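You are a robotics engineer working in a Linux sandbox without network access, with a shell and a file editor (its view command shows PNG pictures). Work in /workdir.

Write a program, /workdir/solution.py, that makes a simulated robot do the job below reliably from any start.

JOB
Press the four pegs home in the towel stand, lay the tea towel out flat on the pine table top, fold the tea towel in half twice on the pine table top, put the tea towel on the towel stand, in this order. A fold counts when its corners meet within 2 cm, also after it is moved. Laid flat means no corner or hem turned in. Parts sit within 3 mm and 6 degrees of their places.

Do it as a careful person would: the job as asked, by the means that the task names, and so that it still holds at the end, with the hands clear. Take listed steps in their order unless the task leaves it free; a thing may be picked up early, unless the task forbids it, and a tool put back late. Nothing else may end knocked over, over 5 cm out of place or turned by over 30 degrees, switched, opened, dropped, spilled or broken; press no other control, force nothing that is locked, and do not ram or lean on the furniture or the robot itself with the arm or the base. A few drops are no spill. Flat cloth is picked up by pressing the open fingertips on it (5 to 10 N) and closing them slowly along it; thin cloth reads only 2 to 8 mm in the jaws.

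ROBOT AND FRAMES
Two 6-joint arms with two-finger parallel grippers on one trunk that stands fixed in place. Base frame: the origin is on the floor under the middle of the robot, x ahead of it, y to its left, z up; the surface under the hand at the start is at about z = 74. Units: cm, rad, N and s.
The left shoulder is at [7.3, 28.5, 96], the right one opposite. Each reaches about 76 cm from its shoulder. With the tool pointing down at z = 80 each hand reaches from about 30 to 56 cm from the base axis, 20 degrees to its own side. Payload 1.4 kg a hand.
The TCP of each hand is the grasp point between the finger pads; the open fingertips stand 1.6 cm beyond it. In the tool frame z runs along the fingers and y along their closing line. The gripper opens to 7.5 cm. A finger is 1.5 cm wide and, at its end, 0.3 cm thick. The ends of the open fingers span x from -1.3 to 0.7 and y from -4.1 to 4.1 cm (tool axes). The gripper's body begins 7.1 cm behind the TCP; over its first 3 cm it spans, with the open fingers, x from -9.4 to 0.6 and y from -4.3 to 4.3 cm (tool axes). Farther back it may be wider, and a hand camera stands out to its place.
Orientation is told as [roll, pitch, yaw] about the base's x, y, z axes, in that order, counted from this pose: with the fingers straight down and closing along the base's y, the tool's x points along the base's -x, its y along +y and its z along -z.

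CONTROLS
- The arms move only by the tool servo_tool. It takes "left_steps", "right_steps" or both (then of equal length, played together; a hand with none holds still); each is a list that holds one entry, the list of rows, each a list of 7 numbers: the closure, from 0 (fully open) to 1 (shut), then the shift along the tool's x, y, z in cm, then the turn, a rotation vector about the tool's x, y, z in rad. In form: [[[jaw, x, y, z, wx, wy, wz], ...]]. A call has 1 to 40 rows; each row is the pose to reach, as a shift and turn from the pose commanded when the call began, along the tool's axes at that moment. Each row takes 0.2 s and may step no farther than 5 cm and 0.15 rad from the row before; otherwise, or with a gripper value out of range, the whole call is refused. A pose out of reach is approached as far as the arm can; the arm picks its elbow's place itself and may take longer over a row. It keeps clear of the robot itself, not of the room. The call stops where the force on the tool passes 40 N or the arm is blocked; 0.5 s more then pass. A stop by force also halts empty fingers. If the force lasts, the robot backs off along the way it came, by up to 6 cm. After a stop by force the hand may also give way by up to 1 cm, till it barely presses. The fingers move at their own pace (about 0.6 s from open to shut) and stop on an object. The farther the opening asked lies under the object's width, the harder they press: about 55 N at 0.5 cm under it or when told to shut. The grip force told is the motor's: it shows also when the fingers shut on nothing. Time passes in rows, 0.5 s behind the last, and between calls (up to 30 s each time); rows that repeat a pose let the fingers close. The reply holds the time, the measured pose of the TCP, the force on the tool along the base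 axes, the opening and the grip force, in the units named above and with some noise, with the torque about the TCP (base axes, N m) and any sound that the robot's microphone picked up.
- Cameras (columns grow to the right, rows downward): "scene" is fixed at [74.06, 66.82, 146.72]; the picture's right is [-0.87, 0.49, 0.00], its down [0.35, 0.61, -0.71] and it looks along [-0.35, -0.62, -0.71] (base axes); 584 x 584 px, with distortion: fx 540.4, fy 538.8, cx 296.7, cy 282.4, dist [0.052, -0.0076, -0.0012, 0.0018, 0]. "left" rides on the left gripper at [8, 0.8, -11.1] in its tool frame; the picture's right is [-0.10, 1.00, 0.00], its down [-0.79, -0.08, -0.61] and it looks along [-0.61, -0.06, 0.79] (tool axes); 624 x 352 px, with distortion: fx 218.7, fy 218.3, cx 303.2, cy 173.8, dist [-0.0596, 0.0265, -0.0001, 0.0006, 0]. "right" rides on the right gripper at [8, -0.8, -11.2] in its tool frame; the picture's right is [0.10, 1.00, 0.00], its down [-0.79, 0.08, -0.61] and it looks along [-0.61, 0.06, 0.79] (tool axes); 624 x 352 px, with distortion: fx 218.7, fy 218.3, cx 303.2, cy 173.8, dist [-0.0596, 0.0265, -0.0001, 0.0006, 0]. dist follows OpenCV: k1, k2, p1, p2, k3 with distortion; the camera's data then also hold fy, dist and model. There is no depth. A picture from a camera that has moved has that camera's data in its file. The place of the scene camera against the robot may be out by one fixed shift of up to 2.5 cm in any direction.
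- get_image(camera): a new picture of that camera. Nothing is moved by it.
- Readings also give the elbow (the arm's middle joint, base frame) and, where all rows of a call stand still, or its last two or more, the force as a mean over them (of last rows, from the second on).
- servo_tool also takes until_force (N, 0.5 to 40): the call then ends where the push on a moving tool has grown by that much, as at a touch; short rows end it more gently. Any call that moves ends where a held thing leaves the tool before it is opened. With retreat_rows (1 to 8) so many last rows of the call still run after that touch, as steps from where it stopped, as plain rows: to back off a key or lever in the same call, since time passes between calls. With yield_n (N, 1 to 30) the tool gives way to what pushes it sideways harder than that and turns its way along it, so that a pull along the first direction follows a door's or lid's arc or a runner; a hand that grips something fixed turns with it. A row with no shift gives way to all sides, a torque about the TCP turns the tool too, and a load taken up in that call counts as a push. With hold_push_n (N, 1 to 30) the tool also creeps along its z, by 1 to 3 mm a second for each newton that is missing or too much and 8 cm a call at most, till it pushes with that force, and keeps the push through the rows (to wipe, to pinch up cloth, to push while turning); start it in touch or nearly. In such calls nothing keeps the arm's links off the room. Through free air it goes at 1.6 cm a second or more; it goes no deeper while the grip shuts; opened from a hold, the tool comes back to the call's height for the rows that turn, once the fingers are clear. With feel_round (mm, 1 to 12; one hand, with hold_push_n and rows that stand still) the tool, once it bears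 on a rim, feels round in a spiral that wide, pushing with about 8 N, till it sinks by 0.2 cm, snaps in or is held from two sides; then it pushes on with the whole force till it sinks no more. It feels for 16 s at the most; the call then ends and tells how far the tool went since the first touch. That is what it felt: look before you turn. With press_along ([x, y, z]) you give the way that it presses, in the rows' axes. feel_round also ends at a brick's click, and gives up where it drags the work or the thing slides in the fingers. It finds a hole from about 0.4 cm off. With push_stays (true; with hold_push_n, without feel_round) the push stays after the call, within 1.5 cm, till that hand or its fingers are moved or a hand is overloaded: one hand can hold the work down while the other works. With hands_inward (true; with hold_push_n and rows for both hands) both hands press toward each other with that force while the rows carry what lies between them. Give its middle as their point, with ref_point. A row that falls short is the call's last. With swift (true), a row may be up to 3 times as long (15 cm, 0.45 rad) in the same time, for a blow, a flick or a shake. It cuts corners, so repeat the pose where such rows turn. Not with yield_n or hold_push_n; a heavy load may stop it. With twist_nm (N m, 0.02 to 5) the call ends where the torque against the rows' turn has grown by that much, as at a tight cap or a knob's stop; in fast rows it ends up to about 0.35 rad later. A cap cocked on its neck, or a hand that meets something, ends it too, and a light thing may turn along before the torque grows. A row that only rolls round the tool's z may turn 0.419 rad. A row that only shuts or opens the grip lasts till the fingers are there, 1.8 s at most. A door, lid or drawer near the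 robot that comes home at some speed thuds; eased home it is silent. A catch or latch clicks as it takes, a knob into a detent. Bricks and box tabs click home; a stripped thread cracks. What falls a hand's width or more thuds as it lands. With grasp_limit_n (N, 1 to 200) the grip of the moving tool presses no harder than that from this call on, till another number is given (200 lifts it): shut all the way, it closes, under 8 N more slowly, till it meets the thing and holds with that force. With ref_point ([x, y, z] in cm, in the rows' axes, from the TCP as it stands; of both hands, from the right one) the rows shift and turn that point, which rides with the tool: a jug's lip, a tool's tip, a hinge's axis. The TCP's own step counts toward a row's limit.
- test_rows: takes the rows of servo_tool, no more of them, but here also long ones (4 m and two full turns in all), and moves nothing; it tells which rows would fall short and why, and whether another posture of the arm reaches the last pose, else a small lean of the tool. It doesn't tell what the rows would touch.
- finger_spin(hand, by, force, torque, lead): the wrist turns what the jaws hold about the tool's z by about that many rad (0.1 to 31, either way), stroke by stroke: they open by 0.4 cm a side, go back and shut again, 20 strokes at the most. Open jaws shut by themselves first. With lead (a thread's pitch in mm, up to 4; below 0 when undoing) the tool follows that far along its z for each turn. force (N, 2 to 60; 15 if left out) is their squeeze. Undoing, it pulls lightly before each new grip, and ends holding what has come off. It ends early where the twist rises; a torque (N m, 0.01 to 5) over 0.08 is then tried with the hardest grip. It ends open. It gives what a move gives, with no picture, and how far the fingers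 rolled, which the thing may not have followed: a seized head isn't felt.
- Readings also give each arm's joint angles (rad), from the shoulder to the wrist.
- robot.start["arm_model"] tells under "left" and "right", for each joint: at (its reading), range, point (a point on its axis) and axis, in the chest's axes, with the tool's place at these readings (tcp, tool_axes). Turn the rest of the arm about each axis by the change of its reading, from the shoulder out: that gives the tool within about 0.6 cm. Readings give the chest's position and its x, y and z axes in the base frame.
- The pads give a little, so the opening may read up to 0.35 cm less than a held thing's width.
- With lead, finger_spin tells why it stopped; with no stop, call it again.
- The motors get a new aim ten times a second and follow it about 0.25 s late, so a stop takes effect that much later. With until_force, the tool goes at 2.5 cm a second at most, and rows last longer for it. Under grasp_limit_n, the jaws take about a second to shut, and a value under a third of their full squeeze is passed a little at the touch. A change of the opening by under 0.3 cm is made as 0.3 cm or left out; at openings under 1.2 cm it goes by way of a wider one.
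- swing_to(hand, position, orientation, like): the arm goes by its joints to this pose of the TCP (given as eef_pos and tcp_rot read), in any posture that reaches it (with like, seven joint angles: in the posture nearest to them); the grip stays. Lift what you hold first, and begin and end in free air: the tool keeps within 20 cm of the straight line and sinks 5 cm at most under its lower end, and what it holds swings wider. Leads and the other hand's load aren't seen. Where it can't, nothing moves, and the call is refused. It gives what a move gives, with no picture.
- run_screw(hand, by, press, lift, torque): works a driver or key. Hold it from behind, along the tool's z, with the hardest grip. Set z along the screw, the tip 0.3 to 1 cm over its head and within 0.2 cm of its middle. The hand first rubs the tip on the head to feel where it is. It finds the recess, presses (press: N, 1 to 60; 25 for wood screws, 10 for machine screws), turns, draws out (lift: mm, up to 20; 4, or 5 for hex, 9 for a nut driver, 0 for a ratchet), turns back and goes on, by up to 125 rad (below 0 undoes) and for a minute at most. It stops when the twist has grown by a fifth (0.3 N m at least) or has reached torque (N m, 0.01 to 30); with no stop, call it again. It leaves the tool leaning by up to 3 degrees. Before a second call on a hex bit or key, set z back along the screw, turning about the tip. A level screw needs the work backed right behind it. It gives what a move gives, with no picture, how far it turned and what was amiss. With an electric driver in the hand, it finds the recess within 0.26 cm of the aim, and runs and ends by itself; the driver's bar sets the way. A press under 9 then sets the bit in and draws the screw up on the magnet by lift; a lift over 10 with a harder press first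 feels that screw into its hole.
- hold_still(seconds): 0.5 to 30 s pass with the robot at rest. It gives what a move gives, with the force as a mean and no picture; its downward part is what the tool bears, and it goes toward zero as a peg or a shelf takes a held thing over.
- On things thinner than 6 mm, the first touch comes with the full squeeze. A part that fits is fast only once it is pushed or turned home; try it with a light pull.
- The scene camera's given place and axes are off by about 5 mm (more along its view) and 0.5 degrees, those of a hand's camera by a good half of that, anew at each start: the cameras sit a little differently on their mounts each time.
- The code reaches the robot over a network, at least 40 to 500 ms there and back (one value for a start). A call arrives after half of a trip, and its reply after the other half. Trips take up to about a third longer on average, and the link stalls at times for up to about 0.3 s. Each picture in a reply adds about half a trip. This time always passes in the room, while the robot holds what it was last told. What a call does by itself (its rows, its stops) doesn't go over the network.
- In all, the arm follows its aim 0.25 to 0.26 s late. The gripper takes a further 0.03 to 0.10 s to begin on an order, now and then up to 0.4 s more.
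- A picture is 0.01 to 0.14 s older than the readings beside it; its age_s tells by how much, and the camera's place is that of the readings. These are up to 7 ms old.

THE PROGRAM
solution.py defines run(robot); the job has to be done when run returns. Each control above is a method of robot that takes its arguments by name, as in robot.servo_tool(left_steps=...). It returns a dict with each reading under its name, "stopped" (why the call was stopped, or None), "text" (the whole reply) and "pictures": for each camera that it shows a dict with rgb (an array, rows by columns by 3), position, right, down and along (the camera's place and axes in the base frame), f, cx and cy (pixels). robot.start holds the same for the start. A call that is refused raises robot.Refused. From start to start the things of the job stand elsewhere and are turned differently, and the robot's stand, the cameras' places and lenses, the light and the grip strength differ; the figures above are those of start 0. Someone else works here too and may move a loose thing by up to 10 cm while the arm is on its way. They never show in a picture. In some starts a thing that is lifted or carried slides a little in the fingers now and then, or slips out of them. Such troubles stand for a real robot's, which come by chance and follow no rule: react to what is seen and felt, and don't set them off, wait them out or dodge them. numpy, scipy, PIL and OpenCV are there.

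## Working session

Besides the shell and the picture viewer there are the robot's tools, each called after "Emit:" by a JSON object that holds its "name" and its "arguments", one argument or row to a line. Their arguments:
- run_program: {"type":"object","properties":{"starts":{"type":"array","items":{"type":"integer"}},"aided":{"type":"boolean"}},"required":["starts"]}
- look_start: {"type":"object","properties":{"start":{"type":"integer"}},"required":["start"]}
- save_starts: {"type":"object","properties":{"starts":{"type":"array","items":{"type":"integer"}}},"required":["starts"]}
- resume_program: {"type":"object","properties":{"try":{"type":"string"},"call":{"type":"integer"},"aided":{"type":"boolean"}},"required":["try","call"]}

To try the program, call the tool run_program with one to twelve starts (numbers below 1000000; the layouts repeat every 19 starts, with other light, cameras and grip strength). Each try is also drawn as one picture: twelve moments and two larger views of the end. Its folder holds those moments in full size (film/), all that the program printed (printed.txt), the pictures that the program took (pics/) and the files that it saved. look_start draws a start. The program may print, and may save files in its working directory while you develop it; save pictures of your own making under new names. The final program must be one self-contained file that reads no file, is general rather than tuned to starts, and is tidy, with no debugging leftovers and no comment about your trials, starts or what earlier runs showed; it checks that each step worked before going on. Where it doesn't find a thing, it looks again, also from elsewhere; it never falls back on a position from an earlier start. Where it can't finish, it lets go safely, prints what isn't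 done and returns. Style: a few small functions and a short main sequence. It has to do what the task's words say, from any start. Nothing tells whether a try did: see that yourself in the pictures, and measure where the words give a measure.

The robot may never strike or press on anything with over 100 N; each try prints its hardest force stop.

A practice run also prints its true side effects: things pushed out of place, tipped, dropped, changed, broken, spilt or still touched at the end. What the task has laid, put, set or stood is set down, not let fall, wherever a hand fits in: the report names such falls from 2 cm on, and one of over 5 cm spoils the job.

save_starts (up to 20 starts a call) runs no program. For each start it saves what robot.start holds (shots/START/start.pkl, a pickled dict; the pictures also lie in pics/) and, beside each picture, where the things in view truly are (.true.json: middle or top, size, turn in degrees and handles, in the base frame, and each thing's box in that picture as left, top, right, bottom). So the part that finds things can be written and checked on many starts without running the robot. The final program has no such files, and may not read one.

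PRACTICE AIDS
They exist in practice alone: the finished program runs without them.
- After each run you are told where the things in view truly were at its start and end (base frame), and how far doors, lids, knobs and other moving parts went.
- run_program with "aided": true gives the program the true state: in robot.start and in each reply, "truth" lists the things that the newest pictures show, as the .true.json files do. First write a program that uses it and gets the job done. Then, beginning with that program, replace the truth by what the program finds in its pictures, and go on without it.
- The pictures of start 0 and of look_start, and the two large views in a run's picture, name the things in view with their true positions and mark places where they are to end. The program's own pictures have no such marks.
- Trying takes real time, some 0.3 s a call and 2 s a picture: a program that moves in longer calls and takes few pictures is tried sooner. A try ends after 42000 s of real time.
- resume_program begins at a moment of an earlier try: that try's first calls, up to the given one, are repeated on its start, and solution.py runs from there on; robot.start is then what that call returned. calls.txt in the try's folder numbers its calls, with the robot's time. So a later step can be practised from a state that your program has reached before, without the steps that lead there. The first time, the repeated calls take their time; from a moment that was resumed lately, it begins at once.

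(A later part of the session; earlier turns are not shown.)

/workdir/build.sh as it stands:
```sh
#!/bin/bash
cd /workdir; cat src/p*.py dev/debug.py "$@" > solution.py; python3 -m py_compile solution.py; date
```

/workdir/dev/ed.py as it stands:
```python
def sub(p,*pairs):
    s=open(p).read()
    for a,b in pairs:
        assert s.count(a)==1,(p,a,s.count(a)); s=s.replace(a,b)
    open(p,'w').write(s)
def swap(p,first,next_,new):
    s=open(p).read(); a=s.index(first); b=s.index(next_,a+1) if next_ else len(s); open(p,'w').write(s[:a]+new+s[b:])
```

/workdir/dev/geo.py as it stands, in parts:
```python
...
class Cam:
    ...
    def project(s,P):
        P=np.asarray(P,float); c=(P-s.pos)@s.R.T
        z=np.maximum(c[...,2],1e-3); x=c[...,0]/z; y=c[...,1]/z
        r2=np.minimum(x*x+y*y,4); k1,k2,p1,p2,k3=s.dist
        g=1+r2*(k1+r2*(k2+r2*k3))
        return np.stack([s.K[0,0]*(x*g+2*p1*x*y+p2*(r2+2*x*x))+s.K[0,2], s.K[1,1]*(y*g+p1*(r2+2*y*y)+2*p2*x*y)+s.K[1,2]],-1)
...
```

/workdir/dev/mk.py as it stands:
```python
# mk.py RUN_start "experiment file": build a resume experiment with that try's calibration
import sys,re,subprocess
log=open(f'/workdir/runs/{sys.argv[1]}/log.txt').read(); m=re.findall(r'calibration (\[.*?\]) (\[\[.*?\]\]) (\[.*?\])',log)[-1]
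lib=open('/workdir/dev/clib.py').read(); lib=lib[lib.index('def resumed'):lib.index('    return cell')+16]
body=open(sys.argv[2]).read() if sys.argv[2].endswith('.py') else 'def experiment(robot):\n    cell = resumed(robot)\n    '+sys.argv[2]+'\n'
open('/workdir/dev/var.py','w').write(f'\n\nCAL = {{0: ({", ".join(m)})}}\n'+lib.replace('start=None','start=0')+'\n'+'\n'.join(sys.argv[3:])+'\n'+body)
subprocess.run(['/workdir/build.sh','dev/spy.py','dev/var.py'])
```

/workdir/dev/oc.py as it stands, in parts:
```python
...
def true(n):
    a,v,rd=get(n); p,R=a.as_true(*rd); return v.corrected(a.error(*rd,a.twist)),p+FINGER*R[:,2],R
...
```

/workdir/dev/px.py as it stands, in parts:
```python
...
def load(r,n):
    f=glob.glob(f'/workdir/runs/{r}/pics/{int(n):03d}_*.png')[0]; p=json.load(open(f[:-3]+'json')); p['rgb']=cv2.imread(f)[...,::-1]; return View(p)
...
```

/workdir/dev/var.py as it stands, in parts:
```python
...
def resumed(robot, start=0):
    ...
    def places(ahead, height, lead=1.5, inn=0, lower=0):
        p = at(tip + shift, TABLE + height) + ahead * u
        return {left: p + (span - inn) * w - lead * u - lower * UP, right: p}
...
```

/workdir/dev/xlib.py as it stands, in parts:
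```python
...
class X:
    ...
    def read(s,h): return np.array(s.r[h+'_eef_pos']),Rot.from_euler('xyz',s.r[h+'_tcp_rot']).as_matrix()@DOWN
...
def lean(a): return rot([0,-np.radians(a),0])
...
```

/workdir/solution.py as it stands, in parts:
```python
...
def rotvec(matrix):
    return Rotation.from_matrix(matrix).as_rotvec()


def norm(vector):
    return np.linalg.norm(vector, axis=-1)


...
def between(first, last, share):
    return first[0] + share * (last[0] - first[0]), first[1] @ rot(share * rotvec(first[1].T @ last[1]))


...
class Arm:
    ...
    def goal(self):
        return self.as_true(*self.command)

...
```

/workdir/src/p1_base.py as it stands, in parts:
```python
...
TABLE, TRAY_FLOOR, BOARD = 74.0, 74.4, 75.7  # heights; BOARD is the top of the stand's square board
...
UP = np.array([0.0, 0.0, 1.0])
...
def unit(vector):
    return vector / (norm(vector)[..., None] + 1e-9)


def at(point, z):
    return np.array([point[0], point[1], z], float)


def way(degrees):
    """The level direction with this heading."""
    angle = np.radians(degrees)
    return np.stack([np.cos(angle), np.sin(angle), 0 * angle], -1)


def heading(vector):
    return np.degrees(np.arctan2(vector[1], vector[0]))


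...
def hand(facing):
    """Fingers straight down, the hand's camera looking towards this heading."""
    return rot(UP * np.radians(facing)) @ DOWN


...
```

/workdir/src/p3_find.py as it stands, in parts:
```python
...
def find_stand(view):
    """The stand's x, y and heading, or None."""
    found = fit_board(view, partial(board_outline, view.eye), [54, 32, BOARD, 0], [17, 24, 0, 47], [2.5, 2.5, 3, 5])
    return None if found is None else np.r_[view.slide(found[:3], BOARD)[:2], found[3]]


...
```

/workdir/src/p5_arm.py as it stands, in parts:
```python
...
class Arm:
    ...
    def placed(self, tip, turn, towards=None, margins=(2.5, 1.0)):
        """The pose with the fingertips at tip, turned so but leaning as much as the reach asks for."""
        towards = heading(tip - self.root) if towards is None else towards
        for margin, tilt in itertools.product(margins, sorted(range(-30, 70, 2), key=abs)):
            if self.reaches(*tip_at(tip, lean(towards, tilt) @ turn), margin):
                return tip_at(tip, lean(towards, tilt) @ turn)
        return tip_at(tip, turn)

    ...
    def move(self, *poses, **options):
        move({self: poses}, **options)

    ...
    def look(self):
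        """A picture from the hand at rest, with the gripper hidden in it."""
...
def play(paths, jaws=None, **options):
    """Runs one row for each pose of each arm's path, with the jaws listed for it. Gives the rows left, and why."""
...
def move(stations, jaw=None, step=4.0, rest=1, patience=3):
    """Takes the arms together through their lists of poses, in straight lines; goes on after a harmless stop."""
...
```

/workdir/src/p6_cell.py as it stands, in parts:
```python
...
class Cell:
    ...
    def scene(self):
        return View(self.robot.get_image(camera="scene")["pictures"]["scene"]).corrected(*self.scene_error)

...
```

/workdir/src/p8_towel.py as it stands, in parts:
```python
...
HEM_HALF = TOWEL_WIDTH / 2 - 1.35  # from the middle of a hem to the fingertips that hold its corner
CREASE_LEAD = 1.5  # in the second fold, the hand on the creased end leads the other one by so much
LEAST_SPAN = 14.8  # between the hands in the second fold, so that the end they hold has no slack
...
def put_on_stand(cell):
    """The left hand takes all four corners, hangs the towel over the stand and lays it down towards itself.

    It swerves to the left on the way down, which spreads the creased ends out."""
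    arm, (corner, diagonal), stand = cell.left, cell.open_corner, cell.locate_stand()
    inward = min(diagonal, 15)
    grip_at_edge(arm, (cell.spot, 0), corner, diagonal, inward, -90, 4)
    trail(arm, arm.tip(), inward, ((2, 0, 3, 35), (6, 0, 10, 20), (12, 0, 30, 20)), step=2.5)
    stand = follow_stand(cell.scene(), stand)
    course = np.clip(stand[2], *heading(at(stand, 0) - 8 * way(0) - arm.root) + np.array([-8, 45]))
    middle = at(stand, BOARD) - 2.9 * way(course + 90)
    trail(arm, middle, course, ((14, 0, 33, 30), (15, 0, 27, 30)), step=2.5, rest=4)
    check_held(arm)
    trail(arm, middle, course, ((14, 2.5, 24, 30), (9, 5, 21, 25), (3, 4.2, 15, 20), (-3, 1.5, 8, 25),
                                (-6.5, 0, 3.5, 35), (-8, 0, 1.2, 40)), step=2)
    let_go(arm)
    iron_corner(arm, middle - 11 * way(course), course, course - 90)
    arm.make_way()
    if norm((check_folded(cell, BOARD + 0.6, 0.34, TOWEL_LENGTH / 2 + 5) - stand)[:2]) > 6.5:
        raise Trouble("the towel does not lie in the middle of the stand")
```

View /workdir/view/a.png

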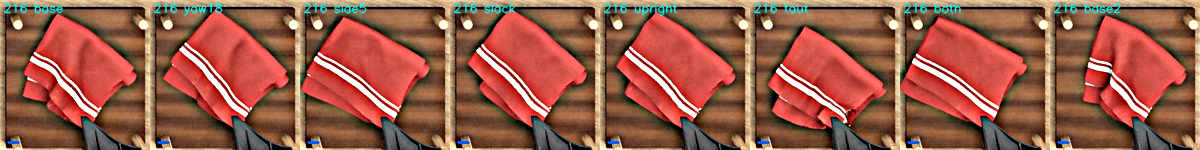

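```bash
cd /workdir && cat > dev/x_l2.py <<'E'
CUR = [(14, 2.5, 24, 30), (9, 5, 21, 25), (3, 4.2, 15, 20), (-3, 1.5, 8, 25), (-6.5, 0, 3.5, 35), (-8, 0, 1.2, 40)]
def trail2(arm, middle, course, places, **o):
    arm.move(*(arm.placed(at(middle, BOARD + p[2]) + p[0] * way(course) + p[1] * way(course + 90), lean(course + y, p[3]) @ hand(course + y - 90)) for p in places for y in [p[4] if len(p) > 4 else -2 * p[1]]), **o)
def experiment(robot):
    cell = resumed(robot); arm = cell.left; arm.jaw = 1.0; stand = find_stand(cell.scene())
    course = np.clip(stand[2], *heading(at(stand, 0) - 8 * way(0) - arm.root) + np.array([-8, 45]))
    middle = at(stand, BOARD) - 2.9 * way(course + 90); T = []; size = 220
    def shot(name, h=0, half=15, v=None):
        v = v or cell.scene(); m = middle + (0.6 + h) * UP + 2.5 * way(course + 90) + (3 + h * 0.7) * way(course); s = np.linspace(half, -half, size)
        a, b = (way(course), way(course + 90)) if h == 0 else (UP, unit(np.cross(UP, m - v.eye)))
        px = v.project(m + s[:, None, None] * a + s[None, :, None] * b).astype(np.float32); im = cv2.remap(v.rgb, px[..., 0], px[..., 1], cv2.INTER_CUBIC)
        im = np.clip(im + 1.5 * (im - cv2.GaussianBlur(im, (0, 0), size / 25)), 0, 255).astype(np.uint8)
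        cv2.line(im, (8, size - 8), (8 + int(size / half), size - 8), (0, 90, 255), 2); cv2.putText(im, name, (3, 12), 0, 0.45, (0, 255, 255), 1, cv2.LINE_AA); T.append(im)
        cv2.imwrite('lay.png', np.hstack(T)[..., ::-1])
    go = partial(trail2, arm, middle, course)
    print('stand', stand, course)
    if STEP:
        eye = np.array([36, 0, 90.]); cell.right.move(cell.right.placed(eye, lean(heading(middle + 10 * way(course) - eye), 75) @ hand(heading(middle + 10 * way(course) - eye) - 180 * 0)))
    for name, legs in VARIANTS.items():
        go([(14, 0, 33, 30), (15, 0, 27, 30)], step=2.5, rest=4)
        if STEP: shot('hang', 12); shot('hang R', 12, v=cell.right.look())
        for k, leg in enumerate(legs):
            go(leg, step=2)
            if STEP and k < len(legs) - 1: shot(f'{name} {k}'); shot('R', 8, v=cell.right.look())
        shot(name)
        if name != list(VARIANTS)[-1]: go([(-3, 0, 10, 25), (5, 0, 20, 20), (12, 0, 30, 20)], step=2)
E
cat > dev/lv2.py <<'E'
import sys,cv2,glob,numpy as np,os
T=[]
for r in sys.argv[1:]:
    im=cv2.imread(glob.glob(f'/workdir/runs/{r}_*/lay.png')[0]); T+=np.hsplit(im,im.shape[1]//im.shape[0])
n=min(int(os.environ.get('C',6)),len(T))
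while len(T)%n: T.append(T[0]*0)
cv2.imwrite('/workdir/view/a.png',np.vstack([np.hstack(T[i:i+n]) for i in range(0,len(T),n)]))
E
python3 dev/mk.py 157_start259 dev/x_l2.py "STEP=1" "VARIANTS=dict(cur=[[p] for p in [(14, 2.5, 24, 30), (9, 5, 21, 25), (3, 4.2, 15, 20), (-3, 1.5, 8, 25), (-6.5, 0, 3.5, 35), (-8, 0, 1.2, 40)]])"
```

```text
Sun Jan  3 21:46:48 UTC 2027
```

Emit:
{"name": "resume_program", "arguments": {
  "try": "157_start259",
  "call": 711,
  "aided": true
}}

```text
start 259: the program ran to its end; ended at 944 s after 29 calls; force stops 0; side effects: tea towel is still touched; picture: runs/159_start259/film.png
truly, at the start (base frame, cm): towel stand middle [51.6, 34.6, 74.8], turned -71.0 degrees; pine peg middle [36.3, -24.1, 77.4], turned -87.0 degrees; pine peg middle [36.5, -29.3, 77.4], turned -87.0 degrees; pine peg middle [36.7, -34.5, 77.4], turned -87.0 degrees; pine peg middle [37.0, -39.7, 77.4], turned -87.0 degrees; tea towel middle [58.4, -30.1, 75.2], its own corners [[44.1, -16.2, 74.1], [46.0, -40.5, 74.1], [71.2, -42.8, 74.1], [70.9, -19.5, 74.1]], 48% lying open; pine table top top [69.5, 40.0, 74.0], turned -90.0 degrees; towel stand top [51.6, 34.6, 75.7], turned -71.0 degrees; peg tray middle [36.6, -31.9, 74.6], turned -87.0 degrees
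truly, at the end (base frame, cm): towel stand middle [51.7, 34.6, 74.8], turned -71.0 degrees; pine peg middle [36.2, 42.3, 77.5], turned 6.0 degrees; pine peg middle [59.3, 50.1, 77.5], turned 14.0 degrees; pine peg middle [67.1, 27.0, 77.5], turned 3.0 degrees; pine peg middle [44.0, 19.2, 77.5], turned -2.0 degrees; tea towel middle [52.5, 35.6, 76.8], its own corners [[44.0, 29.1, 80.2], [44.4, 29.3, 79.2], [44.2, 29.2, 79.6], [43.9, 30.0, 79.7]], 25% lying open; pine table top top [69.5, 40.0, 74.0], turned -90.0 degrees; towel stand top [51.7, 34.6, 75.7], turned -71.0 degrees; peg tray middle [36.6, -31.9, 74.6], turned -87.0 degrees
stand [52.2  34.74 18.43] 18.432156525502965
real s 111
```

```bash
cd /workdir; python3 dev/lv2.py 159
```

```text
(no output)
```

View /workdir/view/a.png

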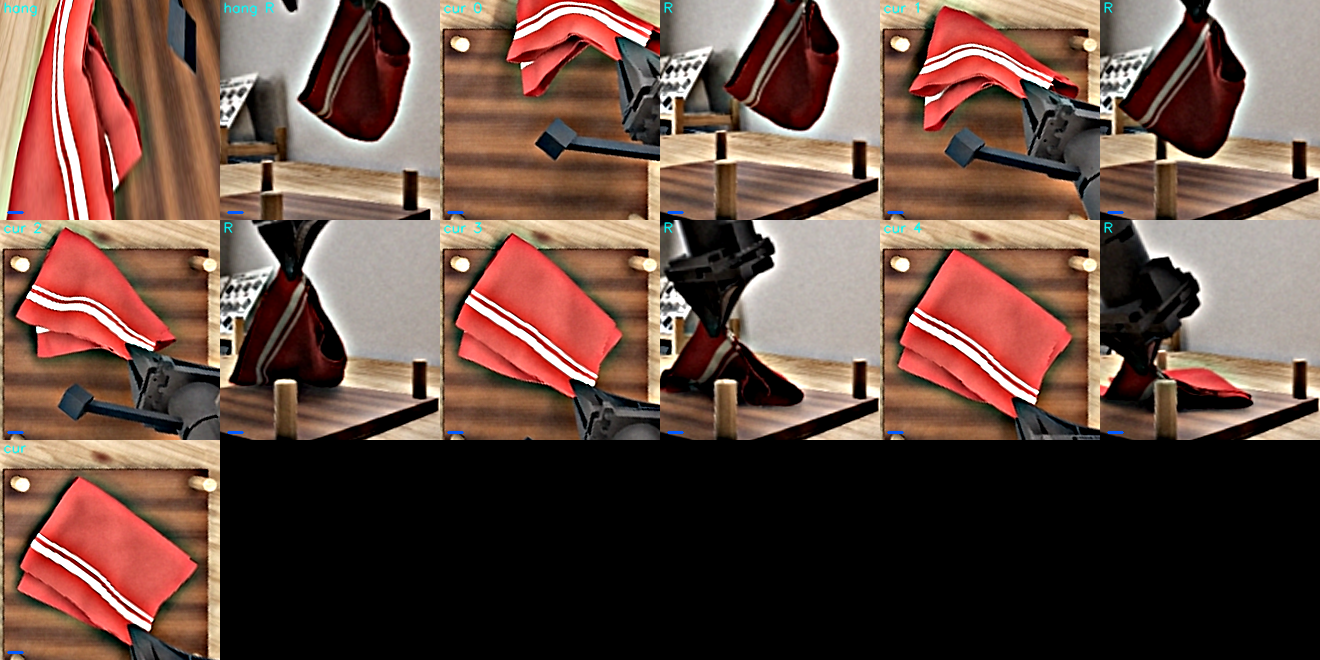

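```bash
cd /workdir && python3 - <<'E'
exec(open('dev/ed.py').read())
sub('dev/x_l2.py',("    middle = at(stand, BOARD) - 2.9","    course += DC\n    middle = at(stand, BOARD) - 2.9"),
("        go([(14, 0, 33, 30), (15, 0, 27, 30)], step=2.5, rest=4)\n        if STEP: shot('hang', 12); shot('hang R', 12, v=cell.right.look())\n",
 "        go(legs[0], step=2.5, rest=4); legs = legs[1:]\n        if STEP: shot('hang'); shot('hang R', 14, v=cell.right.look())\n"),
("eye = np.array([36, 0, 90.]); cell.right.move(cell.right.placed(eye, lean(heading(middle + 10 * way(course) - eye), 75) @ hand(heading(middle + 10 * way(course) - eye) - 180 * 0)))",
 "eye = np.array([32, 3, 90.]); cell.right.move(cell.right.placed(eye, lean(heading(middle + 10 * way(course) - eye), 75) @ hand(heading(middle + 10 * way(course) - eye) - 180 * 0)))"))
E
python3 dev/mk.py 157_start259 dev/x_l2.py "STEP=1" "DC=90" "VARIANTS=dict(rev=[[(8,0,30,0),(13,0,29,-40),(13,0,27,-35)]]+[[p] for p in [(13, 0, 24, -35), (9, 0, 21, -30), (3, 0, 15, -15), (-3, 0, 8, 10), (-6.5, 0, 3.5, 30), (-8, 0, 1.2, 40)]])"; python3 - <<'E'
import json,glob
for s in range(19):
    try:
        t=json.load(open(f'/workdir/shots/{s}/pics/000_scene.true.json'))['things']; x=[a for a in t if a['name']=='towel stand'][0]; print(s,{k:v for k,v in x.items() if k in('centre','middle','yaw_deg','turn','turned','size')},end='; ')
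    except Exception as e: print(s,e)
E
```

```text
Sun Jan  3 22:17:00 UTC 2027
0 {'centre': [47.8, 27.0, 74.8], 'size': [28.0, 28.0, 1.7]}; 1 {'centre': [51.6, 34.0, 74.8], 'size': [28.0, 28.0, 1.7]}; 2 {'centre': [49.7, 41.4, 74.8], 'size': [28.0, 28.0, 1.7]}; 3 {'centre': [51.1, 34.1, 74.8], 'size': [28.0, 28.0, 1.7]}; 4 {'centre': [52.1, 24.2, 74.8], 'size': [28.0, 28.0, 1.7]}; 5 {'centre': [49.5, 34.2, 74.8], 'size': [28.0, 28.0, 1.7]}; 6 {'centre': [50.0, 33.9, 74.8], 'size': [28.0, 28.0, 1.7]}; 7 {'centre': [48.9, 41.0, 74.8], 'size': [28.0, 28.0, 1.7]}; 8 {'centre': [50.2, 30.3, 74.8], 'size': [28.0, 28.0, 1.7]}; 9 {'centre': [50.0, 35.6, 74.8], 'size': [28.0, 28.0, 1.7]}; 10 {'centre': [51.4, 29.5, 74.8], 'size': [28.0, 28.0, 1.7]}; 11 {'centre': [51.5, 37.4, 74.8], 'size': [28.0, 28.0, 1.7]}; 12 {'centre': [51.6, 34.6, 74.8], 'size': [28.0, 28.0, 1.7]}; 13 {'centre': [51.1, 26.8, 74.8], 'size': [28.0, 28.0, 1.7]}; 14 {'centre': [52.2, 27.8, 74.8], 'size': [28.0, 28.0, 1.7]}; 15 {'centre': [51.7, 41.1, 74.8], 'size': [28.0, 28.0, 1.7]}; 16 {'centre': [49.5, 39.2, 74.8], 'size': [28.0, 28.0, 1.7]}; 17 {'centre': [49.2, 34.2, 74.8], 'size': [28.0, 28.0, 1.7]}; 18 {'centre': [51.1, 36.0, 74.8], 'size': [28.0, 28.0, 1.7]}; 
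```

Emit:
{"name": "resume_program", "arguments": {
  "try": "157_start259",
  "call": 711,
  "aided": true
}}

```text
start 259: the program ran to its end; ended at 946 s after 29 calls; force stops 0; side effects: tea towel is still touched; picture: runs/160_start259/film.png
truly, at the start (base frame, cm): towel stand middle [51.6, 34.6, 74.8], turned -71.0 degrees; pine peg middle [36.3, -24.1, 77.4], turned -87.0 degrees; pine peg middle [36.5, -29.3, 77.4], turned -87.0 degrees; pine peg middle [36.7, -34.5, 77.4], turned -87.0 degrees; pine peg middle [37.0, -39.7, 77.4], turned -87.0 degrees; tea towel middle [58.4, -30.1, 75.2], its own corners [[44.1, -16.2, 74.1], [46.0, -40.5, 74.1], [71.2, -42.8, 74.1], [70.9, -19.5, 74.1]], 48% lying open; pine table top top [69.5, 40.0, 74.0], turned -90.0 degrees; towel stand top [51.6, 34.6, 75.7], turned -71.0 degrees; peg tray middle [36.6, -31.9, 74.6], turned -87.0 degrees
truly, at the end (base frame, cm): towel stand middle [51.7, 34.6, 74.8], turned -71.0 degrees; pine peg middle [36.2, 42.3, 77.5], turned 6.0 degrees; pine peg middle [59.3, 50.1, 77.5], turned 14.0 degrees; pine peg middle [67.1, 27.0, 77.5], turned 3.0 degrees; pine peg middle [44.0, 19.2, 77.5], turned -2.0 degrees; tea towel middle [56.0, 35.7, 76.5], its own corners [[56.5, 26.6, 80.6], [57.3, 27.2, 79.7], [56.8, 26.7, 80.0], [56.1, 26.5, 79.7]], 25% lying open; pine table top top [69.5, 40.0, 74.0], turned -90.0 degrees; towel stand top [51.7, 34.6, 75.7], turned -71.0 degrees; peg tray middle [36.6, -31.9, 74.6], turned -87.0 degrees
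stand [52.19 34.73 18.41] 108.40980047894672
real s 108
```

```bash
cd /workdir; python3 dev/lv2.py 160
```

```text
(no output)
```

View /workdir/view/a.png

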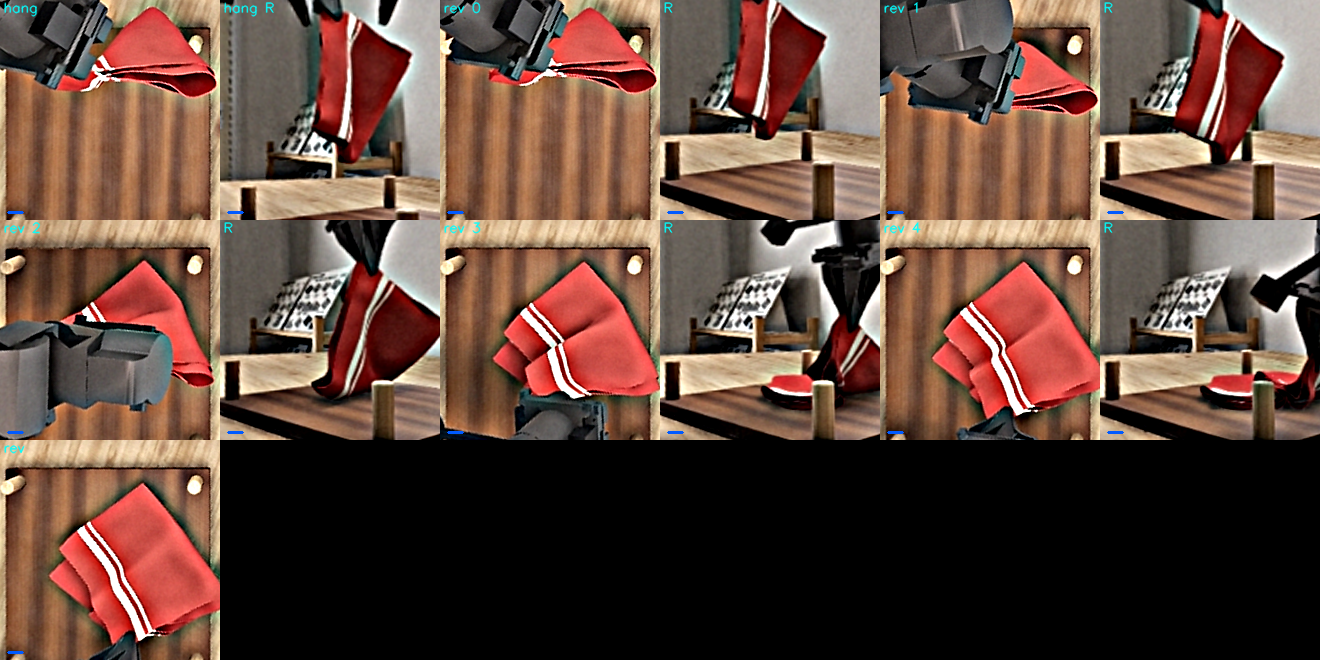

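```bash
cd /workdir && python3 - <<'E'
exec(open('dev/ed.py').read())
sub('dev/x_l2.py',("p[1] * way(course + 90), lean(course + y, p[3]) @ hand(course + y - 90))","F * p[1] * way(course + 90), lean(course + F * y, p[3]) @ hand(course + F * (y - 90)))"),
("- 2.9 * way(course + 90)","- F * 2.9 * way(course + 90)"),("+ 2.5 * way(course + 90)","+ F * 2.5 * way(course + 90)"))
E
python3 dev/mk.py 157_start259 dev/x_l2.py "STEP=0" "DC=-90" "F=-1" "H=[(8,0,33,20),(14, 0, 33, 30), (15, 0, 27, 30)];C=[(14, 2.5, 24, 30), (9, 5, 21, 25), (3, 4.2, 15, 20), (-3, 1.5, 8, 25), (-6.5, 0, 3.5, 35), (-8, 0, 1.2, 40)]" "VARIANTS=dict(flip=[H,C],again=[H,C],pre=[[(6,0,33,10),(4,0,27,0)],[(4,1,23,-10),(9,3,19,-15),(14,3,13,-15),(14,3,22,0),(14,2,27,30)],C],side9=[H,[(14, 4, 24, 30,-5), (11, 9, 20, 25,-10), (4, 9, 14, 20,-10), (-3, 5, 8, 25,-5), (-6.5, 2, 3.5, 35), (-8, 0, 1.2, 40)]],right=[[(14,5,33,30,0),(15,6,27,30,0)],[(14, 5, 24, 30,0), (13, -3, 21, 25,0), (9, -7, 17, 20,0), (1, -6, 11, 25,-5), (-5, -3, 5, 35,-10), (-8, 0, 1.2, 40)]])"
```

```text
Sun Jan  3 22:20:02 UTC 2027
```

Emit:
{"name": "resume_program", "arguments": {
  "try": "157_start259",
  "call": 711,
  "aided": true
}}

```text
start 259: the program ran to its end; ended at 985 s after 22 calls; force stops 0; side effects: tea towel is still touched; picture: runs/161_start259/film.png
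truly, at the start (base frame, cm): towel stand middle [51.6, 34.6, 74.8], turned -71.0 degrees; pine peg middle [36.3, -24.1, 77.4], turned -87.0 degrees; pine peg middle [36.5, -29.3, 77.4], turned -87.0 degrees; pine peg middle [36.7, -34.5, 77.4], turned -87.0 degrees; pine peg middle [37.0, -39.7, 77.4], turned -87.0 degrees; tea towel middle [58.4, -30.1, 75.2], its own corners [[44.1, -16.2, 74.1], [46.0, -40.5, 74.1], [71.2, -42.8, 74.1], [70.9, -19.5, 74.1]], 48% lying open; pine table top top [69.5, 40.0, 74.0], turned -90.0 degrees; towel stand top [51.6, 34.6, 75.7], turned -71.0 degrees; peg tray middle [36.6, -31.9, 74.6], turned -87.0 degrees
truly, at the end (base frame, cm): towel stand middle [51.7, 34.6, 74.8], turned -71.0 degrees; pine peg middle [59.3, 50.1, 77.5], turned 14.0 degrees; pine peg middle [67.1, 27.0, 77.5], turned 3.0 degrees; pine peg middle [44.0, 19.2, 77.5], turned -2.0 degrees; tea towel middle [57.1, 35.6, 77.0], its own corners [[51.7, 44.7, 79.9], [52.5, 43.9, 79.6], [51.9, 44.1, 79.8], [51.1, 44.0, 79.5]], 22% lying open; pine table top top [69.5, 40.0, 74.0], turned -90.0 degrees; towel stand top [51.7, 34.6, 75.7], turned -71.0 degrees; peg tray middle [36.6, -31.9, 74.6], turned -87.0 degrees
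stand [52.2  34.75 18.39] -71.6093995092854
real s 231
```

```bash
cd /workdir; python3 dev/lv2.py 161
```

```text
(no output)
```

View /workdir/view/a.png

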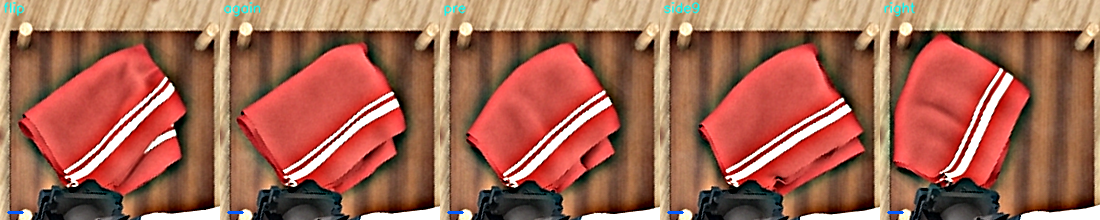

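```bash
cd /workdir && python3 - <<'E'
exec(open('dev/ed.py').read())
sub('dev/x_l2.py',("    arm.move(*(arm.placed(","    fast = places[0] == 'swift'; places = places[fast:]\n    P = list((arm.placed("),("else -2 * p[1]]), **o)","else -2 * p[1]]))\n    if fast: print(play({arm: P + P[-1:]}, swift=True))\n    else: arm.move(*P, **o)"))
E
python3 dev/mk.py 157_start259 dev/x_l2.py "STEP=0" "DC=0" "F=1" "H=[(14, 0, 33, 30), (15, 0, 27, 30)];E=[(-6.5, 0, 3.5, 35), (-8, 0, 1.2, 40)]" "VARIANTS=dict(
fast=[[(14,2,33,30),(15,3,26,20)],['swift',(3,3,21,20),(-6,1,10,25)],E],
swing=[[(4,2,33,20),(-3,2,28,20)],['swift',(3,2,27,20),(9,2,26,25),(2,2,20,35),(-6,1,9,35)],E],
lean65=[[(14,0,33,50),(13,0,27,70)],[(12, 2.5, 24, 70), (8, 5, 20, 70), (2, 4.2, 14, 70), (-3, 1.5, 8, 60)]+E],
slack=[H,[(15,2,22,20),(14,4,16,10),(11,4,10,10),(4,2,5,25),(-4,0,3,35),(-8,0,1.2,40)]],
yawm45=[[(14,0,33,30,-20),(14,4,27,30,-45)],[(13,6,24,30,-45),(9,8,20,25,-45),(3,7,15,20,-40),(-3,3,8,25,-25)]+E],
yawp35=[[(14,0,33,30,20),(14,0,27,30,35)],[(14,2.5,24,30,35),(9,5,21,25,35),(3,4.2,15,20,30),(-3,1.5,8,25,15)]+E],
side12=[[(14,-4,33,30,0),(13,-5,27,30,0)],[(13,0,23,30,0),(11,8,19,25,-5),(6,12,14,20,-10),(-2,9,8,25,-10),(-6.5,4,3.5,35),(-8,0,1.2,40)]],
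wiggle=[H,[(14,2.5,24,30),(9,5,21,25),(6,5,17,20),(14,5,17,20),(6,5,17,20),(14,5,16,20),(3,4.2,15,20),(-3,1.5,8,25)]+E],
shake=[H,[(14,2.5,24,30),(9,5,21,25),(3,4.2,15,20),(-3,1.5,8,25),(-6,0,5,30)],['swift']+[(-6,4,5,30,0),(-6,-4,5,30,0)]*4,E],
bob=[H,[(14,2.5,24,30),(9,5,21,25),(3,4.2,15,20),(-3,1.5,8,25),(-5,0,4,30),(-3,-6,15,30,0),(-5,0,4,30),(-4,-6,15,30,0)]+E],
)"
```

```text
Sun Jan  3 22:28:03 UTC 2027
```

Emit:
{"name": "resume_program", "arguments": {
  "try": "157_start259",
  "call": 711,
  "aided": true
}}

```text
start 259: the program ran to its end; ended at 923 s after 4 calls; force stops 0; side effects: tea towel is still touched; picture: runs/162_start259/film.png
truly, at the start (base frame, cm): towel stand middle [51.6, 34.6, 74.8], turned -71.0 degrees; pine peg middle [36.3, -24.1, 77.4], turned -87.0 degrees; pine peg middle [36.5, -29.3, 77.4], turned -87.0 degrees; pine peg middle [36.7, -34.5, 77.4], turned -87.0 degrees; pine peg middle [37.0, -39.7, 77.4], turned -87.0 degrees; tea towel middle [58.4, -30.1, 75.2], its own corners [[44.1, -16.2, 74.1], [46.0, -40.5, 74.1], [71.2, -42.8, 74.1], [70.9, -19.5, 74.1]], 48% lying open; pine table top top [69.5, 40.0, 74.0], turned -90.0 degrees; towel stand top [51.6, 34.6, 75.7], turned -71.0 degrees; peg tray middle [36.6, -31.9, 74.6], turned -87.0 degrees
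truly, at the end (base frame, cm): towel stand middle [51.7, 34.6, 74.8], turned -71.0 degrees; pine peg middle [36.2, 42.3, 77.5], turned 6.0 degrees; pine peg middle [59.3, 50.1, 77.5], turned 14.0 degrees; pine peg middle [44.0, 19.2, 77.5], turned -2.0 degrees; tea towel middle [67.3, 41.1, 92.6], its own corners [[63.8, 39.1, 104.3], [64.3, 39.3, 103.3], [64.1, 39.3, 103.7], [63.8, 40.0, 103.9]], 11% lying open; peg tray middle [36.6, -31.9, 74.6], turned -87.0 degrees
stand [52.2  34.75 18.37] 18.37428266363391
Refused: row 1 steps farther than a row can; nothing moved
real s 30
```

```bash
cd /workdir; C=5 python3 dev/lv2.py 162
```

```text
Traceback (most recent call last):
  File "/workdir/dev/lv2.py", line 4, in <module>
    im=cv2.imread(glob.glob(f'/workdir/runs/{r}_*/lay.png')[0]); T+=np.hsplit(im,im.shape[1]//im.shape[0])
                  ~~~~~~~~~~~~~~~~~~~~~~~~~~~~~~~~~~~~~~~~~^^^
IndexError: list index out of range
```

View /workdir/view/a.png

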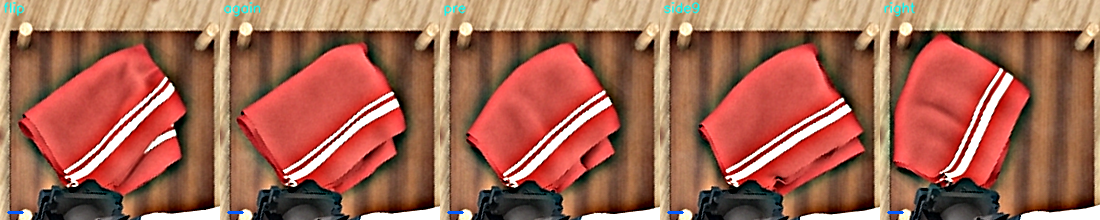

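```bash
cd /workdir && python3 - <<'E'
exec(open('dev/ed.py').read())
for f in ('dev/x_l2.py','solution.py'):
    sub(f,("    if fast: print(play({arm: P + P[-1:]}, swift=True))","""    if fast:
        Q = []
        for a, b in zip([arm.goal()] + P, P):
            n = 1 + int(max(norm(b[0] - a[0]) / 14.7, norm(rotvec(a[1].T @ b[1])) / 0.43)); Q += [between(a, b, (i + 1) / n) for i in range(n)]
        print(len(P), len(Q), play({arm: Q + Q[-1:]}, swift=True))"""))
sub('solution.py',("['swift',(3,3,21,20),","['swift',(3,3,21,38),"),("(-6,1,10,25)],E]","(-6,1,11,35)],E]"))
E
```

```text
(no output)
```

Emit:
{"name": "resume_program", "arguments": {
  "try": "157_start259",
  "call": 711,
  "aided": true
}}

```text
start 259: the program ran to its end; ended at 973 s after 24 calls; force stops 0; side effects: tea towel is still touched; picture: runs/163_start259/film.png
truly, at the start (base frame, cm): towel stand middle [51.6, 34.6, 74.8], turned -71.0 degrees; pine peg middle [36.3, -24.1, 77.4], turned -87.0 degrees; pine peg middle [36.5, -29.3, 77.4], turned -87.0 degrees; pine peg middle [36.7, -34.5, 77.4], turned -87.0 degrees; pine peg middle [37.0, -39.7, 77.4], turned -87.0 degrees; tea towel middle [58.4, -30.1, 75.2], its own corners [[44.1, -16.2, 74.1], [46.0, -40.5, 74.1], [71.2, -42.8, 74.1], [70.9, -19.5, 74.1]], 48% lying open; pine table top top [69.5, 40.0, 74.0], turned -90.0 degrees; towel stand top [51.6, 34.6, 75.7], turned -71.0 degrees; peg tray middle [36.6, -31.9, 74.6], turned -87.0 degrees
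truly, at the end (base frame, cm): towel stand middle [51.7, 34.6, 74.8], turned -71.0 degrees; pine peg middle [36.2, 42.3, 77.5], turned 6.0 degrees; pine peg middle [59.3, 50.1, 77.5], turned 14.0 degrees; pine peg middle [44.0, 19.2, 77.5], turned -2.0 degrees; tea towel middle [66.6, 40.2, 95.3], its own corners [[63.2, 39.6, 107.4], [63.6, 39.7, 106.4], [63.3, 39.7, 106.8], [63.6, 40.5, 107.0]], 12% lying open; towel stand top [51.7, 34.6, 75.7], turned -71.0 degrees; peg tray middle [36.6, -31.9, 74.6], turned -87.0 degrees
stand [52.19 34.72 18.34] 18.340395851293405
2 2 (0, None)
4 4 (0, None)
<run_path>.Trouble: a move was cut short (left hand out of reach, approached as far as the arm can: row 1 (row 1: the arm can't take that pose from th
real s 221
```

```bash
cd /workdir; C=5 python3 dev/lv2.py 163
```

```text
(no output)
```

View /workdir/view/a.png

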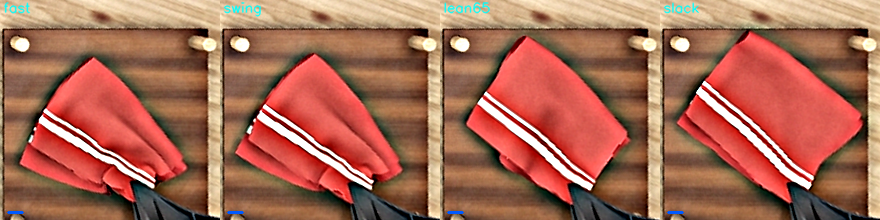

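```bash
cd /workdir && python3 dev/mk.py 157_start259 dev/x_l2.py "STEP=0" "DC=0" "F=1" "H=[(14, 0, 33, 30), (14, 0, 27, 30)];E=[(-6.5, 0, 3.5, 35), (-9, 0, 1.2, 40)]" "VARIANTS=dict(
slack=[H,[(14,2,22,20),(13,4,16,10),(10,4,10,10),(3,2,5,25),(-5,0,3,35),(-9,0,1.2,40)]],
slack2=[H,[(14,2,22,20),(15,4,16,10),(14,4,10,10),(8,3,5,15),(1,2,4,25),(-5,0,3,35),(-9,0,1.2,40)]],
cur=[H,[(14, 2.5, 24, 30), (9, 5, 21, 25), (3, 4.2, 15, 20), (-3, 1.5, 8, 25)]+E],
slack_s0=[H,[(14,0,22,20),(13,0,16,10),(10,0,10,10),(3,0,5,25),(-5,0,3,35),(-9,0,1.2,40)]],
slack_s8=[H,[(14,3,22,20),(13,8,16,10,-10),(10,8,10,10,-10),(3,4,5,25),(-5,1,3,35),(-9,0,1.2,40)]],
half=[H,[(14,2,22,20),(13,4,16,10),(10,4,12,10),(0,2,10,25),(-5,0,4,35),(-9,0,1.2,40)]],
late=[H,[(14,2.5,24,30),(9,5,20,25),(7,4,10,10),(2,2,5,25),(-5,0,3,35),(-9,0,1.2,40)]],
shake=[H,[(14,2.5,24,30),(9,5,21,25),(3,4.2,15,20),(-3,1.5,8,25),(-6,0,5,30)],['swift']+[(-6,4,5,30,0),(-6,-4,5,30,0)]*4,E],
bob=[H,[(14,2.5,24,30),(9,5,21,25),(3,4.2,15,20),(-3,1.5,8,25),(-5,0,4,30),(-3,-6,15,30,0),(-5,0,4,30),(-4,-6,15,30,0)]+E],
slack_b=[H,[(14,2,22,20),(13,4,16,10),(10,4,10,10),(3,2,5,25),(-5,0,3,35),(-9,0,1.2,40)]],
)"
```

```text
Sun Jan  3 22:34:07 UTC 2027
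```

Emit:
{"name": "resume_program", "arguments": {
  "try": "157_start259",
  "call": 711,
  "aided": true
}}

```text
start 259: the program ran to its end; ended at 1052 s after 44 calls; force stops 0; side effects: tea towel is still touched; picture: runs/164_start259/film.png
truly, at the start (base frame, cm): towel stand middle [51.6, 34.6, 74.8], turned -71.0 degrees; pine peg middle [36.3, -24.1, 77.4], turned -87.0 degrees; pine peg middle [36.5, -29.3, 77.4], turned -87.0 degrees; pine peg middle [36.7, -34.5, 77.4], turned -87.0 degrees; pine peg middle [37.0, -39.7, 77.4], turned -87.0 degrees; tea towel middle [58.4, -30.1, 75.2], its own corners [[44.1, -16.2, 74.1], [46.0, -40.5, 74.1], [71.2, -42.8, 74.1], [70.9, -19.5, 74.1]], 48% lying open; pine table top top [69.5, 40.0, 74.0], turned -90.0 degrees; towel stand top [51.6, 34.6, 75.7], turned -71.0 degrees; peg tray middle [36.6, -31.9, 74.6], turned -87.0 degrees
truly, at the end (base frame, cm): towel stand middle [51.7, 34.6, 74.8], turned -71.0 degrees; pine peg middle [36.2, 42.3, 77.5], turned 6.0 degrees; pine peg middle [59.3, 50.1, 77.5], turned 14.0 degrees; pine peg middle [67.1, 27.0, 77.5], turned 3.0 degrees; pine peg middle [44.0, 19.2, 77.5], turned -2.0 degrees; tea towel middle [52.6, 34.4, 76.3], its own corners [[43.1, 28.9, 79.9], [43.5, 29.1, 78.9], [43.2, 29.0, 79.3], [43.0, 29.8, 79.5]], 26% lying open; pine table top top [69.5, 40.0, 74.0], turned -90.0 degrees; towel stand top [51.7, 34.6, 75.7], turned -71.0 degrees; peg tray middle [36.6, -31.9, 74.6], turned -87.0 degrees
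stand [52.19 34.73 18.41] 18.409800478946725
8 8 (0, None)
real s 557
```

```bash
cd /workdir; C=5 python3 dev/lv2.py 164
```

```text
(no output)
```

View /workdir/view/a.png

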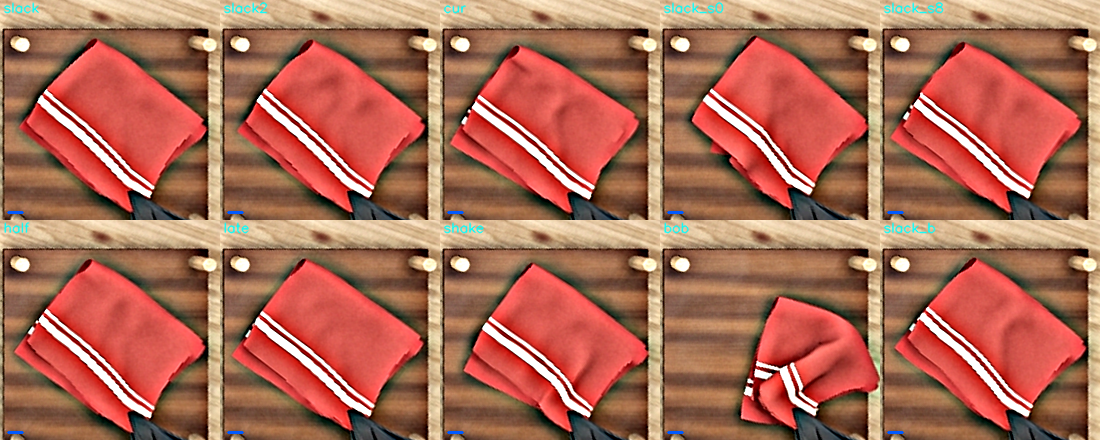

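```bash
cd /workdir; sed -i 's/size = 220/size = 260/' dev/x_l2.py; python3 dev/mk.py 157_start259 dev/x_l2.py "STEP=0" "DC=0" "F=1" "H=[(14, 0, 33, 30), (14, 0, 27, 30)];E=[(-5,0,3,35), (-9, 0, 1.2, 40)];D=[(14,3,22,20),(13,6,16,10),(10,6,10,10),(3,3,5,25)]" "VARIANTS=dict(
low=[H,[(14,3,22,20),(13,6,16,10),(11,6,10,10),(7,4,3,25),(-1,2,1.8,35),(-9,0,1.2,40)]],
over=[[(11,0,33,30),(11,0,27,30)],[(11,3,22,20),(11,6,16,10),(15,6,11,10),(14,5,6,10),(4,3,5,25)]+E],
rock=[H,D+[(-6,0,3,35),(2,3,8,10),(11,5,7,10),(3,3,5,25)]+E],
lean45=[H,[(14,3,22,45),(13,6,16,45),(10,6,10,45),(3,3,5,45),(-5,0,3,45), (-9, 0, 1.2, 40)]],
leftpull=[H,[(14,3,22,20),(13,6,16,10),(10,7,10,10),(3,8,5,25,-5),(-6,6,3,35,0),(-9,0,1.2,40)]],
rightpull=[H,[(14,3,22,20),(13,6,16,10),(11,5,10,10),(6,-2,5,25,-10),(-2,-4,3,35,0),(-8,-3,1.2,40,0)]],
drag=[H,D+[(-5,0,3,35),(-13,0,1.5,40)]],
s6=[H,D+E],
)"
```

```text
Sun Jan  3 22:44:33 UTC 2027
```

Emit:
{"name": "resume_program", "arguments": {
  "try": "157_start259",
  "call": 711,
  "aided": true
}}

```text
start 259: the program ran to its end; ended at 1026 s after 34 calls; force stops 0; side effects: tea towel is still touched; picture: runs/165_start259/film.png
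truly, at the start (base frame, cm): towel stand middle [51.6, 34.6, 74.8], turned -71.0 degrees; pine peg middle [36.3, -24.1, 77.4], turned -87.0 degrees; pine peg middle [36.5, -29.3, 77.4], turned -87.0 degrees; pine peg middle [36.7, -34.5, 77.4], turned -87.0 degrees; pine peg middle [37.0, -39.7, 77.4], turned -87.0 degrees; tea towel middle [58.4, -30.1, 75.2], its own corners [[44.1, -16.2, 74.1], [46.0, -40.5, 74.1], [71.2, -42.8, 74.1], [70.9, -19.5, 74.1]], 48% lying open; pine table top top [69.5, 40.0, 74.0], turned -90.0 degrees; towel stand top [51.6, 34.6, 75.7], turned -71.0 degrees; peg tray middle [36.6, -31.9, 74.6], turned -87.0 degrees
truly, at the end (base frame, cm): towel stand middle [51.7, 34.6, 74.8], turned -71.0 degrees; pine peg middle [36.2, 42.3, 77.5], turned 6.0 degrees; pine peg middle [59.3, 50.1, 77.5], turned 14.0 degrees; pine peg middle [67.1, 27.0, 77.5], turned 3.0 degrees; pine peg middle [44.0, 19.2, 77.5], turned -2.0 degrees; tea towel middle [52.6, 34.7, 76.3], its own corners [[43.3, 28.7, 80.0], [43.7, 28.9, 78.9], [43.4, 28.8, 79.4], [43.2, 29.5, 79.5]], 26% lying open; pine table top top [69.5, 40.0, 74.0], turned -90.0 degrees; towel stand top [51.7, 34.6, 75.7], turned -71.0 degrees; peg tray middle [36.6, -31.9, 74.6], turned -87.0 degrees
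stand [52.19 34.73 18.41] 18.409800478946725
real s 453
```

```bash
cd /workdir; C=4 python3 dev/lv2.py 165
```

```text
(no output)
```

View /workdir/view/a.png

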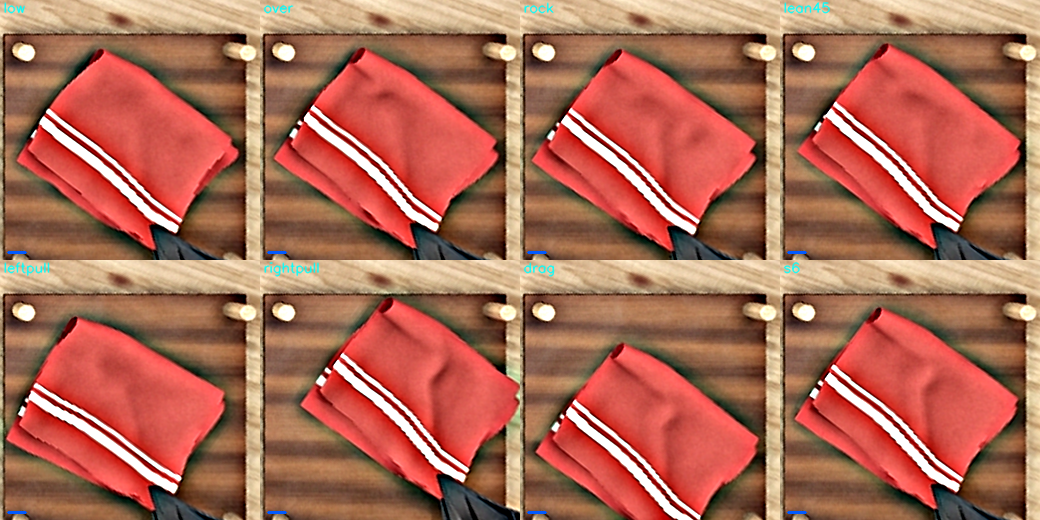

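```bash
cd /workdir && python3 - <<'E'
exec(open('dev/ed.py').read())
sub('src/p8_towel.py',("CREASE_LEAD = 1.5","CREASE_LEAD = 2.0"),
('''hangs the towel over the stand and lays it down towards itself.

    It swerves to the left on the way down, which spreads the creased ends out."""''','''lowers the towel onto the stand and draws it out towards itself.

    Going down steeply and a little to the left keeps the creased ends together and spreads them out."""'''),
("((14, 0, 33, 30), (15, 0, 27, 30))","((14, 0, 33, 30), (14.5, 0, 27, 30))"),
("""((14, 2.5, 24, 30), (9, 5, 21, 25), (3, 4.2, 15, 20), (-3, 1.5, 8, 25),
                                (-6.5, 0, 3.5, 35), (-8, 0, 1.2, 40))""","""((14.5, 2.5, 22, 20), (13.5, 5, 16, 15), (11, 5, 10, 15), (4.5, 3, 4.5, 25),
                                (-4, 0.5, 2.8, 35), (-8.6, 0, 1.2, 40))"""),
("middle - 11 * way(course)","middle - 11.5 * way(course)"),
("at(stand, BOARD) - 2.9 * way","at(stand, BOARD) - 2.4 * way"))
E
python3 dev/final.py; cp view/final.py solution.py
```

```text
big find_miss 30
big shake_out 26
1552 lines ['log(']
```

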